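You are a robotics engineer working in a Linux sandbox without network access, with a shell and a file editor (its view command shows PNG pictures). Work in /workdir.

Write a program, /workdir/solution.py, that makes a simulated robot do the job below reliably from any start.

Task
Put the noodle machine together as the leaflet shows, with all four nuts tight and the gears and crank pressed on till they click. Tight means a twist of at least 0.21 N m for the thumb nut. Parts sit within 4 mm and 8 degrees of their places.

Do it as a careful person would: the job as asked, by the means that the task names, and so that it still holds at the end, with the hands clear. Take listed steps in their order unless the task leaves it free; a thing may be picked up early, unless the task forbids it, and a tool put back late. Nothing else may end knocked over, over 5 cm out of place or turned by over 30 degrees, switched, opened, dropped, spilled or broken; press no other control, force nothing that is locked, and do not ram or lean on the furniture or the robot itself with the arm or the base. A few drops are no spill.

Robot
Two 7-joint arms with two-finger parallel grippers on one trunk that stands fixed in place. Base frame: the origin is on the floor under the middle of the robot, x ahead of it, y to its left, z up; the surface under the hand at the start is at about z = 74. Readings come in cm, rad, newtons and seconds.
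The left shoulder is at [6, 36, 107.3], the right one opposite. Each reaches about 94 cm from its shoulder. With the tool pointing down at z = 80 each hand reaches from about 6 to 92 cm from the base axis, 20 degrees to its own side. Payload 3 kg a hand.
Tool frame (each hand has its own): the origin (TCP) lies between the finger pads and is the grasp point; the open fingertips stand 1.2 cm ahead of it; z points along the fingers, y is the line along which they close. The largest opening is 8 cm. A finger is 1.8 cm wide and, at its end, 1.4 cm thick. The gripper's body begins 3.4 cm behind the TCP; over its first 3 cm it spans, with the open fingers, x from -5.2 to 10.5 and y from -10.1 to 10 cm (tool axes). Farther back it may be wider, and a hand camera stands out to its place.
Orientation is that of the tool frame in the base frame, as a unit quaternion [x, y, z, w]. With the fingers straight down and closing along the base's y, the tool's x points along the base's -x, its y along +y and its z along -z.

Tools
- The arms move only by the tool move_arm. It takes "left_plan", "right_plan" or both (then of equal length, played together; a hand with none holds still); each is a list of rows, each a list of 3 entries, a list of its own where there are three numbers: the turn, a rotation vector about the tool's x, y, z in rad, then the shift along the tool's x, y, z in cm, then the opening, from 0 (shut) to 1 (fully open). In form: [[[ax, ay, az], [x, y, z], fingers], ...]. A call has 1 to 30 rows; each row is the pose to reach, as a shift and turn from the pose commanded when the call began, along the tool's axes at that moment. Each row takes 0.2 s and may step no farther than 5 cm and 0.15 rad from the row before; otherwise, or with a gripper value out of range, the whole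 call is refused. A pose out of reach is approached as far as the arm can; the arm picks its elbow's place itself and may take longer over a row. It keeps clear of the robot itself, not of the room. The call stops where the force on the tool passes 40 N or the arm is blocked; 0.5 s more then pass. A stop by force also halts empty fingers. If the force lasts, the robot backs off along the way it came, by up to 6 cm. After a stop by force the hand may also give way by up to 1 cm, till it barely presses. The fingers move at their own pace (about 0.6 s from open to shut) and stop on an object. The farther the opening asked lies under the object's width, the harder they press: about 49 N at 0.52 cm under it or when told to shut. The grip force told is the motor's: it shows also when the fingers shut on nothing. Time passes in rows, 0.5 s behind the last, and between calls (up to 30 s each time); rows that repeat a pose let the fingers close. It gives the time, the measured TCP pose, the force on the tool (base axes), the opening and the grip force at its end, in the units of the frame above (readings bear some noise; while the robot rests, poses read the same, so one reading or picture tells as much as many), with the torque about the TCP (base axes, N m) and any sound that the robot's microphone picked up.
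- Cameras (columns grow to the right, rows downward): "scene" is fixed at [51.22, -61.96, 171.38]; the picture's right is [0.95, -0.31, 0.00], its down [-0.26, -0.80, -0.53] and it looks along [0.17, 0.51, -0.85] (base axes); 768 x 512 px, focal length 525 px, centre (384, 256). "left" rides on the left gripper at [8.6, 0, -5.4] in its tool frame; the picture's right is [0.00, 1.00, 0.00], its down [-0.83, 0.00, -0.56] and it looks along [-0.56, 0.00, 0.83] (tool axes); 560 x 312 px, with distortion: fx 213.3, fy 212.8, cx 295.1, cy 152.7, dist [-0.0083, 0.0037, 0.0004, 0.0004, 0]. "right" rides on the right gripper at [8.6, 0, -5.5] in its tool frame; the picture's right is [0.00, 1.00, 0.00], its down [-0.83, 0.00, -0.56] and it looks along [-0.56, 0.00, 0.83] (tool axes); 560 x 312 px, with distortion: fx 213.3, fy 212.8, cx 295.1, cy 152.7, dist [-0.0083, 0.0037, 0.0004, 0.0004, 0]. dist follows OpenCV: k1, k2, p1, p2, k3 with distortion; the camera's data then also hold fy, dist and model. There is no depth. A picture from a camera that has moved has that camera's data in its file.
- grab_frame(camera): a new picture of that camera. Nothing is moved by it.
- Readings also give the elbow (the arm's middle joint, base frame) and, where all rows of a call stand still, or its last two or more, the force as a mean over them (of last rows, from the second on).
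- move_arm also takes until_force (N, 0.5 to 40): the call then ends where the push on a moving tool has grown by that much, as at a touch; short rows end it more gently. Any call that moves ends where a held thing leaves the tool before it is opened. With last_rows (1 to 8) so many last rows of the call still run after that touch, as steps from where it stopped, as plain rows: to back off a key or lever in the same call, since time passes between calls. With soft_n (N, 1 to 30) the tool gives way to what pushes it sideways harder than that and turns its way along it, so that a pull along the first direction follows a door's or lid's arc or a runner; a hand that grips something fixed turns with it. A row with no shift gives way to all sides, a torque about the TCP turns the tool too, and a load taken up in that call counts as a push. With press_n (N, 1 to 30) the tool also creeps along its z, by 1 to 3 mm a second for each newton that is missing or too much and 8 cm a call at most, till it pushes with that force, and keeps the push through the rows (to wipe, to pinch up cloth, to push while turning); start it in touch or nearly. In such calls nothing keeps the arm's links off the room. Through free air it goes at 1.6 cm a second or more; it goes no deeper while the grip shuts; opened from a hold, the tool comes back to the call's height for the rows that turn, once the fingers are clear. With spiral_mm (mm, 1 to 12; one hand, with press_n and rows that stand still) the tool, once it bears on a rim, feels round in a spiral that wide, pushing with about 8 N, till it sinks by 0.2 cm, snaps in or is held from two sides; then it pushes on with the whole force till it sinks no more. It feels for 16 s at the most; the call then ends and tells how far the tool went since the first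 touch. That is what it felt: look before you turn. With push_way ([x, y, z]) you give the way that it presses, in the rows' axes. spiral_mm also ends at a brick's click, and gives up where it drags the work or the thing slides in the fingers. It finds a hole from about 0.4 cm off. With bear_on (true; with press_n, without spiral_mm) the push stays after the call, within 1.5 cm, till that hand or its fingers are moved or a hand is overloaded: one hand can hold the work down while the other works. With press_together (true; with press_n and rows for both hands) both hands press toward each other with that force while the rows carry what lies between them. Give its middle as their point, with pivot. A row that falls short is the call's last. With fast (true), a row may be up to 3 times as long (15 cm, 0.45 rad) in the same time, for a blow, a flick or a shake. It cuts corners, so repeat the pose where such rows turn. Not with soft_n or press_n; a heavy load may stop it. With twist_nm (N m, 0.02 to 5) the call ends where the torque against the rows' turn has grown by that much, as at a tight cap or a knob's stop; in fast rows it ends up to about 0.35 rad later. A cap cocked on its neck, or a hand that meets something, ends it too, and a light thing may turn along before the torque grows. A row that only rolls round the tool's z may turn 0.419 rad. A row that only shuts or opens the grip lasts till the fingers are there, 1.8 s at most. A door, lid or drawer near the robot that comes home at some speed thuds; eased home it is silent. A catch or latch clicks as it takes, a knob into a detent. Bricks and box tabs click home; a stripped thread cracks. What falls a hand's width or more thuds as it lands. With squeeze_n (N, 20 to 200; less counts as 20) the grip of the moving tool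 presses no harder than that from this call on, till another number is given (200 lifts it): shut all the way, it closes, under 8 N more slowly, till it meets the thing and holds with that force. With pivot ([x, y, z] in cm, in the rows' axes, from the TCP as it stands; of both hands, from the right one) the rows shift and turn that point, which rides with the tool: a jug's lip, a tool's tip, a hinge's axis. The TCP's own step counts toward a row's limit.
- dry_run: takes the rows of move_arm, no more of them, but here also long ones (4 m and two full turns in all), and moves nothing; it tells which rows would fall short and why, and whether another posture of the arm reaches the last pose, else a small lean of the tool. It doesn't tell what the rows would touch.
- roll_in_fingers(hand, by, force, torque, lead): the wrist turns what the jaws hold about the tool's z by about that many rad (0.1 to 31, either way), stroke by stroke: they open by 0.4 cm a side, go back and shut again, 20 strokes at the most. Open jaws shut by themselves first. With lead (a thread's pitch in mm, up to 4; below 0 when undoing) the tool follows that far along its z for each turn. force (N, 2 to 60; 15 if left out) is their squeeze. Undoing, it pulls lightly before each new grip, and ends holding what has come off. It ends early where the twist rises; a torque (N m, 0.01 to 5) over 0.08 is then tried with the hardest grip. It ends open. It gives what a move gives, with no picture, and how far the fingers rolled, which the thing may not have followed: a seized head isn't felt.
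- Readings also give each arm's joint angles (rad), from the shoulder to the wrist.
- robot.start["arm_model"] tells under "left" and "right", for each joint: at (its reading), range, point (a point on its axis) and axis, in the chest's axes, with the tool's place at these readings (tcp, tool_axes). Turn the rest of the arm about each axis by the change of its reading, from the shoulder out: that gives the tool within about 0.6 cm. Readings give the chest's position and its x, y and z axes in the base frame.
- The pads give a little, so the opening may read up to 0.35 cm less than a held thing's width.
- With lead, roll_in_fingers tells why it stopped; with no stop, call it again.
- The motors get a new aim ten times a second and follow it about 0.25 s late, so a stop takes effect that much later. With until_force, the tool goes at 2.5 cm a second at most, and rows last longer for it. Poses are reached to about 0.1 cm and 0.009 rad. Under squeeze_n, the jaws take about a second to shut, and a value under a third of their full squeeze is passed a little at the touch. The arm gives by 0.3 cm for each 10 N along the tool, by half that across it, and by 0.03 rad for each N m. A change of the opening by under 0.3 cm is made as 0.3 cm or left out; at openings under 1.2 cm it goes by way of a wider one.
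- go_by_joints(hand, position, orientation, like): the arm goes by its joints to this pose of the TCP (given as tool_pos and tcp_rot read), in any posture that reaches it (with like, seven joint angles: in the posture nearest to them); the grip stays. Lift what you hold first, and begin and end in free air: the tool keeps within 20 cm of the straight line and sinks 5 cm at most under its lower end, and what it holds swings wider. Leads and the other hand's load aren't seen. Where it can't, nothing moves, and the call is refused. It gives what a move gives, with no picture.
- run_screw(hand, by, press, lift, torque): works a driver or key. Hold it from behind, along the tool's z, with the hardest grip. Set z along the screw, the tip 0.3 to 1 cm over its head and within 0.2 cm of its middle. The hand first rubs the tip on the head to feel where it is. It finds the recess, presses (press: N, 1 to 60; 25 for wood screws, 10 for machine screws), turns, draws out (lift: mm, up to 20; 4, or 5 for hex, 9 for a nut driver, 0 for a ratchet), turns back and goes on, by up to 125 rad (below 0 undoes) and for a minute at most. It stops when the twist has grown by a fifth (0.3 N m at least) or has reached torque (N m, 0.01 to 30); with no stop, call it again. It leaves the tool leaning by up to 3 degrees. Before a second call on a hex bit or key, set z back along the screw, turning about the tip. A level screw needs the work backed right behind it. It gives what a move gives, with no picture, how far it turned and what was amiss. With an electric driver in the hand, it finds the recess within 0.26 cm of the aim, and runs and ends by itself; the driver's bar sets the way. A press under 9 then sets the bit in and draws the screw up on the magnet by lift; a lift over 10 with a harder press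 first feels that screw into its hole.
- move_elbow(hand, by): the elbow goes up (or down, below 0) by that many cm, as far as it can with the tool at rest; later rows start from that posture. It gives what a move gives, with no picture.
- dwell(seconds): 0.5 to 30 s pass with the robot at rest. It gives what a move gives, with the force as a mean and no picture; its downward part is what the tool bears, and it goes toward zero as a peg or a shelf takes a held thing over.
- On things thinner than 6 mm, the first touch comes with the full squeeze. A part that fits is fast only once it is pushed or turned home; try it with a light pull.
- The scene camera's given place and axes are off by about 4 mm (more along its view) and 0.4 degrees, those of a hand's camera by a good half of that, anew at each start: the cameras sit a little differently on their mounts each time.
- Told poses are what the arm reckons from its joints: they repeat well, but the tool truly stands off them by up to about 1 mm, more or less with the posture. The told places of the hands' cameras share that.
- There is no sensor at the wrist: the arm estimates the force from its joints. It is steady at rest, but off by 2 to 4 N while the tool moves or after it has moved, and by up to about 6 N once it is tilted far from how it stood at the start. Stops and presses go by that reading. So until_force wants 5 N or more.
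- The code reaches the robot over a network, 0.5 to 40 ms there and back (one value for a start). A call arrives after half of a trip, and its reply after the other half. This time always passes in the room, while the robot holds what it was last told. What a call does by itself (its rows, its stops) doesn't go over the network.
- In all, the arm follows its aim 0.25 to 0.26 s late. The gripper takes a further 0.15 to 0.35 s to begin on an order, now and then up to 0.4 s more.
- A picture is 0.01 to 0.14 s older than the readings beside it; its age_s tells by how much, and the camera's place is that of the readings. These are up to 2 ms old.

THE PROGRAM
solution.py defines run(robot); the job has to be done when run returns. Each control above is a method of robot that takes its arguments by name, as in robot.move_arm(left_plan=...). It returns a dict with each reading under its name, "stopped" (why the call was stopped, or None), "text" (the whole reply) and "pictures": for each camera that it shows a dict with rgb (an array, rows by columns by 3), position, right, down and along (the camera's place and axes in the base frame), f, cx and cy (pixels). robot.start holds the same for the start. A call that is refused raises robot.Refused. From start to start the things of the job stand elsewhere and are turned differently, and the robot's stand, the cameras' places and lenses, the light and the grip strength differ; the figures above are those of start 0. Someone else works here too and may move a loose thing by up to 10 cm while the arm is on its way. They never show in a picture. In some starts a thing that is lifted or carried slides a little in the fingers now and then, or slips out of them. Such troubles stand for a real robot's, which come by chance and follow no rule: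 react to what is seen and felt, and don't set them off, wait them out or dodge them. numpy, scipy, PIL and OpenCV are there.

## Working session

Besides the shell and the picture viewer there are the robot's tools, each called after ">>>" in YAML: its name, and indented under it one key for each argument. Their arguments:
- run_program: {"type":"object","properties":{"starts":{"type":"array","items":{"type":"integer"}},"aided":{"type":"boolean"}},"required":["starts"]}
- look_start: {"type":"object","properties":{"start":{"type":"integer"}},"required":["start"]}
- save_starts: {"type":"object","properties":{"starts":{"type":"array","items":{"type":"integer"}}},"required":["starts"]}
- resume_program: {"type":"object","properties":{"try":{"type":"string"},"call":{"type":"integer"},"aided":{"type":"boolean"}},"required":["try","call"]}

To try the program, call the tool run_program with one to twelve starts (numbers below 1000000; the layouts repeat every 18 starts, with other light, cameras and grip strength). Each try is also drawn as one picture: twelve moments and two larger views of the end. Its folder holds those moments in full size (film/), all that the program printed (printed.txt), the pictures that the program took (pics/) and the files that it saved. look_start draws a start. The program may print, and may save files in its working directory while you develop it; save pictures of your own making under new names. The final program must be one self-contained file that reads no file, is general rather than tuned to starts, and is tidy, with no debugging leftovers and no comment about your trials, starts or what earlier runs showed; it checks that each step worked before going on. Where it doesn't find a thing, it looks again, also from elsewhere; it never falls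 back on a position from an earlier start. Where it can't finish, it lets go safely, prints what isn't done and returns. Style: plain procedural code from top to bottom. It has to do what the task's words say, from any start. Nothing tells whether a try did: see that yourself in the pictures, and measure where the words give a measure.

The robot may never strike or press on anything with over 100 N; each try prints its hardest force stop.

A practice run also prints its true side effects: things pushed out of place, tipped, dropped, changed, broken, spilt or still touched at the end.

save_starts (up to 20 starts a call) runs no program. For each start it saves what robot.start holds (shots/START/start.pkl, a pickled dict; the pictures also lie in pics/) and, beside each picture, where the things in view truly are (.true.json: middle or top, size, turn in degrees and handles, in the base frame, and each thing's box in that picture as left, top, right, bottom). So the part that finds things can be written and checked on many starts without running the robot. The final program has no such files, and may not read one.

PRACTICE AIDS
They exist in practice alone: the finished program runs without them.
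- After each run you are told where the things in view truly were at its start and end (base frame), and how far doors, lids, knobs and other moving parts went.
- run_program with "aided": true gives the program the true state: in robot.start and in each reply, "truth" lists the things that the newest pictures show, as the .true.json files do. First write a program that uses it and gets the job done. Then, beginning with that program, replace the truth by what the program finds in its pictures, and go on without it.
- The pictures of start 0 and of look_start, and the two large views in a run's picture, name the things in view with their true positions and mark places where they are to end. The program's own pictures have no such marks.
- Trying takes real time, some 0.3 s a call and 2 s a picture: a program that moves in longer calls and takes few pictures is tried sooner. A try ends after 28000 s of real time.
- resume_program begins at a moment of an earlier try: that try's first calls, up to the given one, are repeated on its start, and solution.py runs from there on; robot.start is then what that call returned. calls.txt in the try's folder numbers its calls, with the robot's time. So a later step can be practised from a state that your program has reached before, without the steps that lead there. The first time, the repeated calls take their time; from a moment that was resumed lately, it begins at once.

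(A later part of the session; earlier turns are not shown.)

View /workdir/pics/b.png

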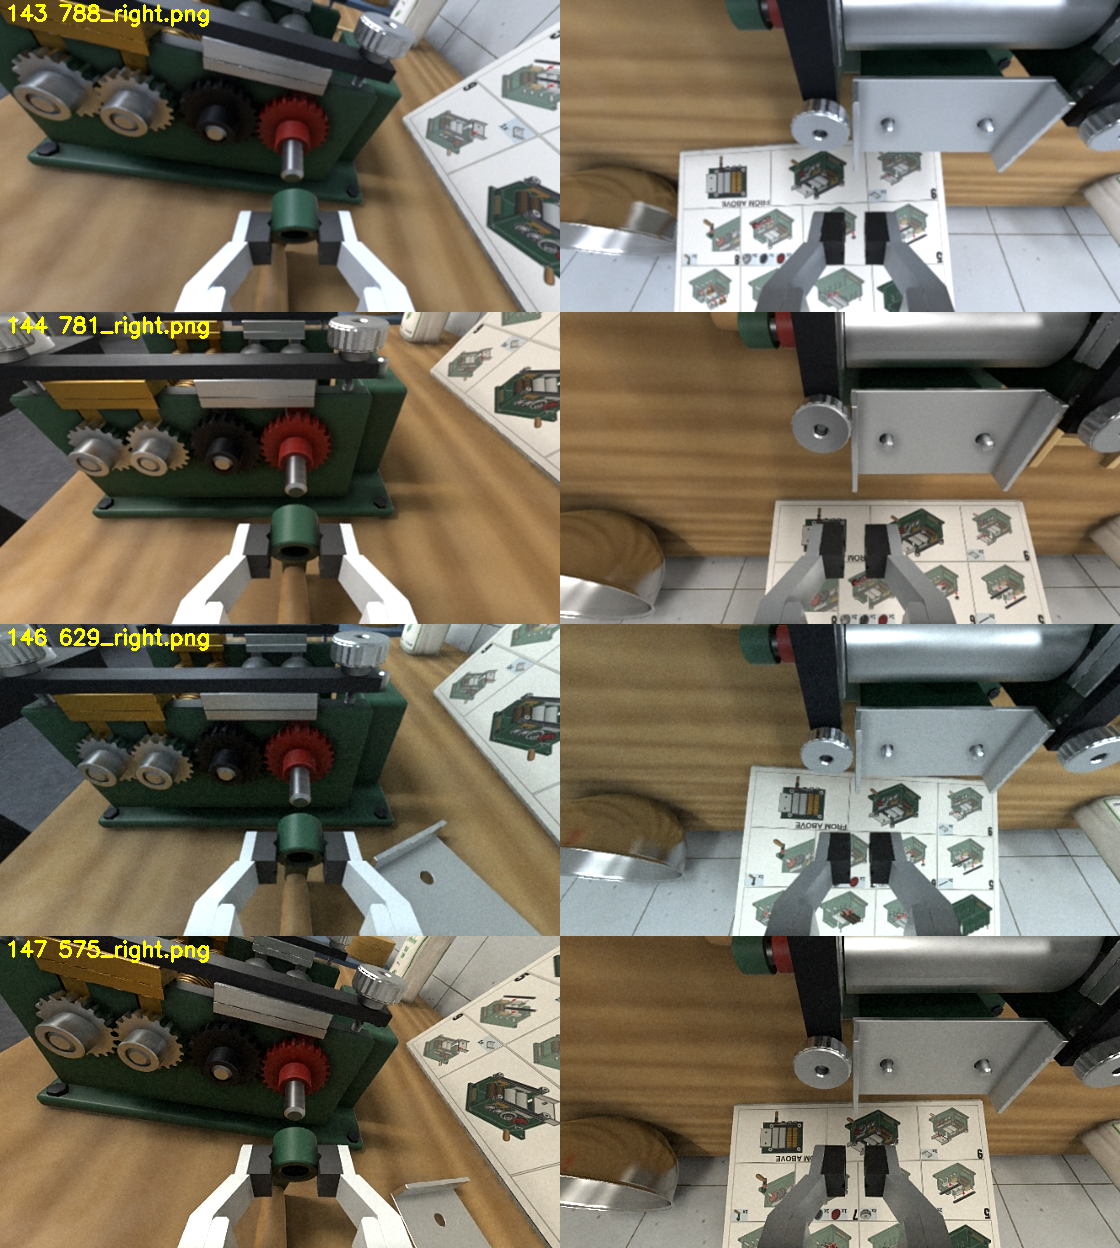

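View /workdir/pics/a.png

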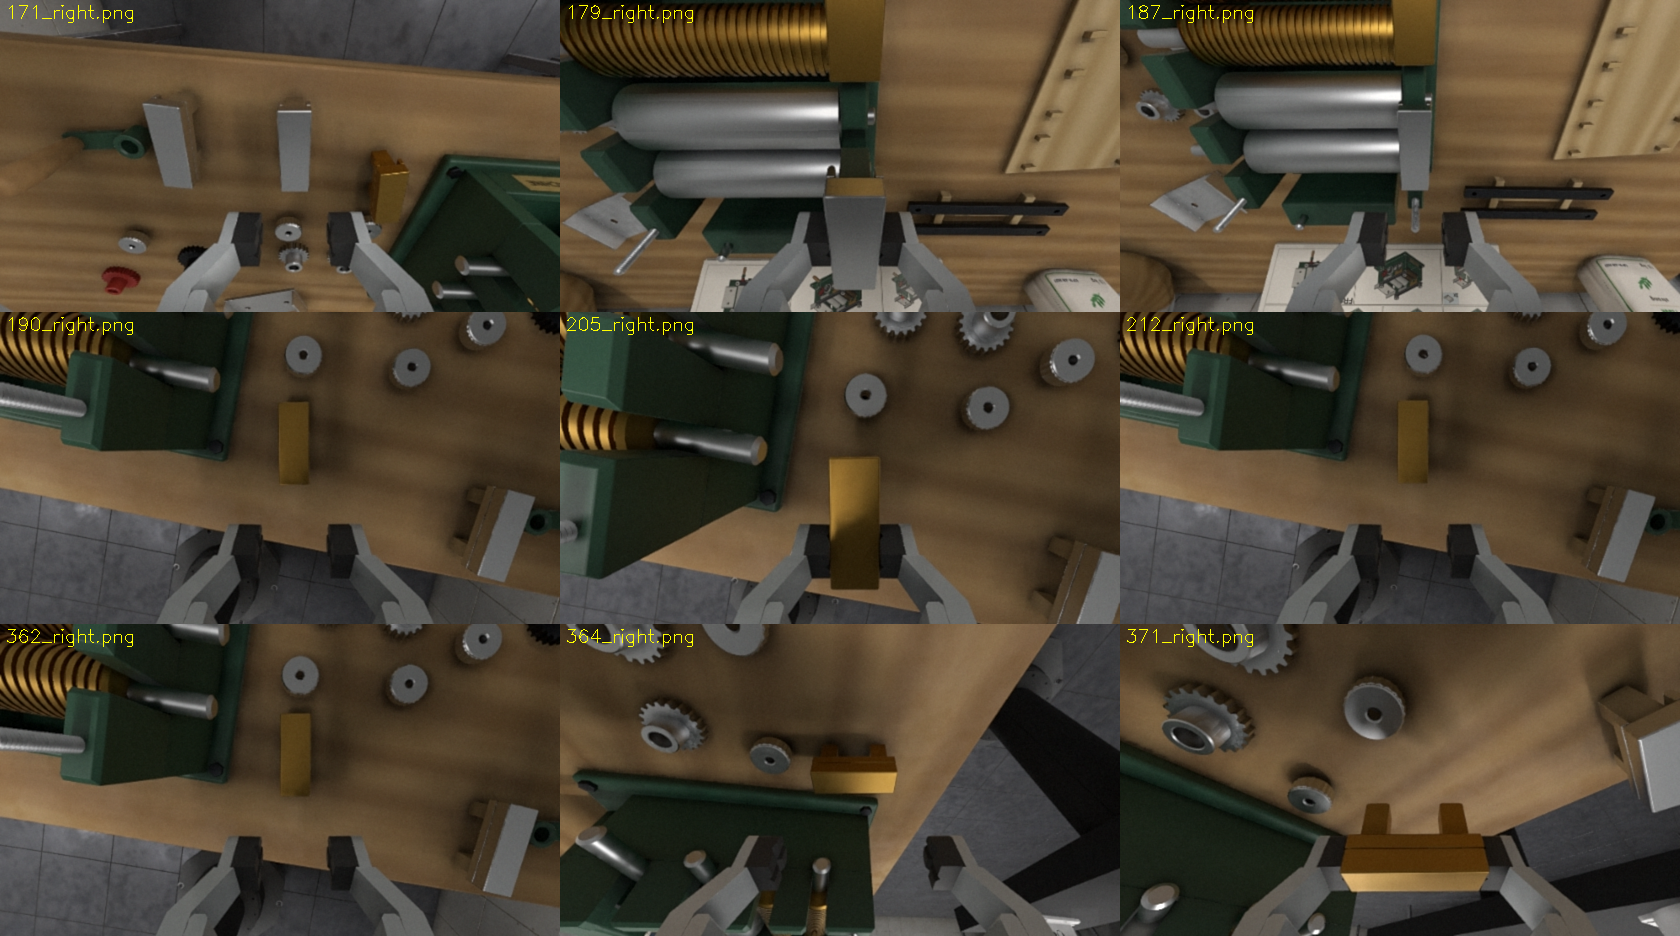

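```bash
cd /workdir; cmp solution.py runs/041_start147/solution.py && cmp solution.py runs/039_start130/solution.py && echo "file unchanged"; for k in "left the tool" "has slipped" "slid too far" "did not close" "met something" "not where it was" "^short keeper: the arm fell" "put together"; do echo "$k: $(cat runs/0{39,40,41}_*/printed.txt | grep -c "$k") in $(grep -l "$k" runs/0{39,40,41}_*/printed.txt | wc -l) tries"; done; grep -h -E "turned (6|3) 0\.(25|36)" runs/038_start117/log.txt runs/038_start121/log.txt | sed 's/\[[^]]*\]//g' | cut -c1-150 | awk '{$NF="";print}' | sort | uniq -c | sort -rn | head -8; grep -h roll_in runs/038_start117/log.txt | tail -3 | cut -c1-300
```

```text
file unchanged
left the tool: 21 in 6 tries
has slipped: 0 in 0 tries
slid too far: 1 in 1 tries
did not close: 5 in 5 tries
met something: 2 in 2 tries
not where it was: 10 in 7 tries
^short keeper: the arm fell: 8 in 1 tries
put together: 18 in 18 tries
```

```bash
cd /workdir; for r in 038_start117 038_start121 038_start123 037_start106; do grep -h -E "turned|roll_in" runs/$r/log.txt | tail -6 | cut -c1-260; echo; done; grep -l "turned 6" runs/*/log.txt | tail -3
```

```text
runs/033_start52/log.txt
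runs/033_start53/log.txt
runs/033_start72/log.txt
```

```bash
cd /workdir; grep -h -E "turned (6|3) " runs/033_start*/log.txt | sed -E 's/^\[[^]]*\] //; s/ -?[0-9.]+ \[.*//' | sort | uniq -c | sort -rn | head; grep -h -B1 -E "turned 3 " runs/033_start72/log.txt | cut -c1-330 | head -8
```

```text
     24 turned 6 0.25 the twist at the wrist rose to the torque asked for
     24 turned 3 0.36 None
     13 turned 3 0.36 the twist at the wrist rose to the torque asked for
   [410] roll_in_fingers [ 60.24 -10.53  88.37] [-0.7 -0.5 -1.1] 4.24 fingers rolled: 3.002 | strokes: 2
[410 1641s] turned 3 0.36 None -1.50 [ -0.03   0.03   0.02   0.31  -0.12 171.84] w 4.24 
   [413] roll_in_fingers [ 60.27 -10.52  88.27] [-1.6 -0.3 -1.1] 4.29 fingers rolled: 2.548 | strokes: 4 | stopped: the twist at the wrist rose to the torque asked for
[413 1677s] turned 3 0.36 the twist at the wrist rose to the torque asked for -0.38 [ -0.01   0.01   0.07   0.37  -0.25 107.68] w 4.29 
   [419] roll_in_fingers [ 78.88 -10.47  88.42] [ 0.5 -2.  -0.5] 4.27 fingers rolled: 0.803 | strokes: 2 | stopped: the twist at the wrist rose to the torque asked for
[419 1703s] turned 3 0.36 the twist at the wrist rose to the torque asked for 0.58 [-0.05 -0.03 -0.01  0.1  -0.18 52.67] w 4.27 
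--
   [453] roll_in_fingers [78.98  4.52 88.37] [ 0.4 -1.4 -0.2] 4.29 fingers rolled: 0.192 | strokes: 2 | stopped: the twist at the wrist rose to the torque asked for
```

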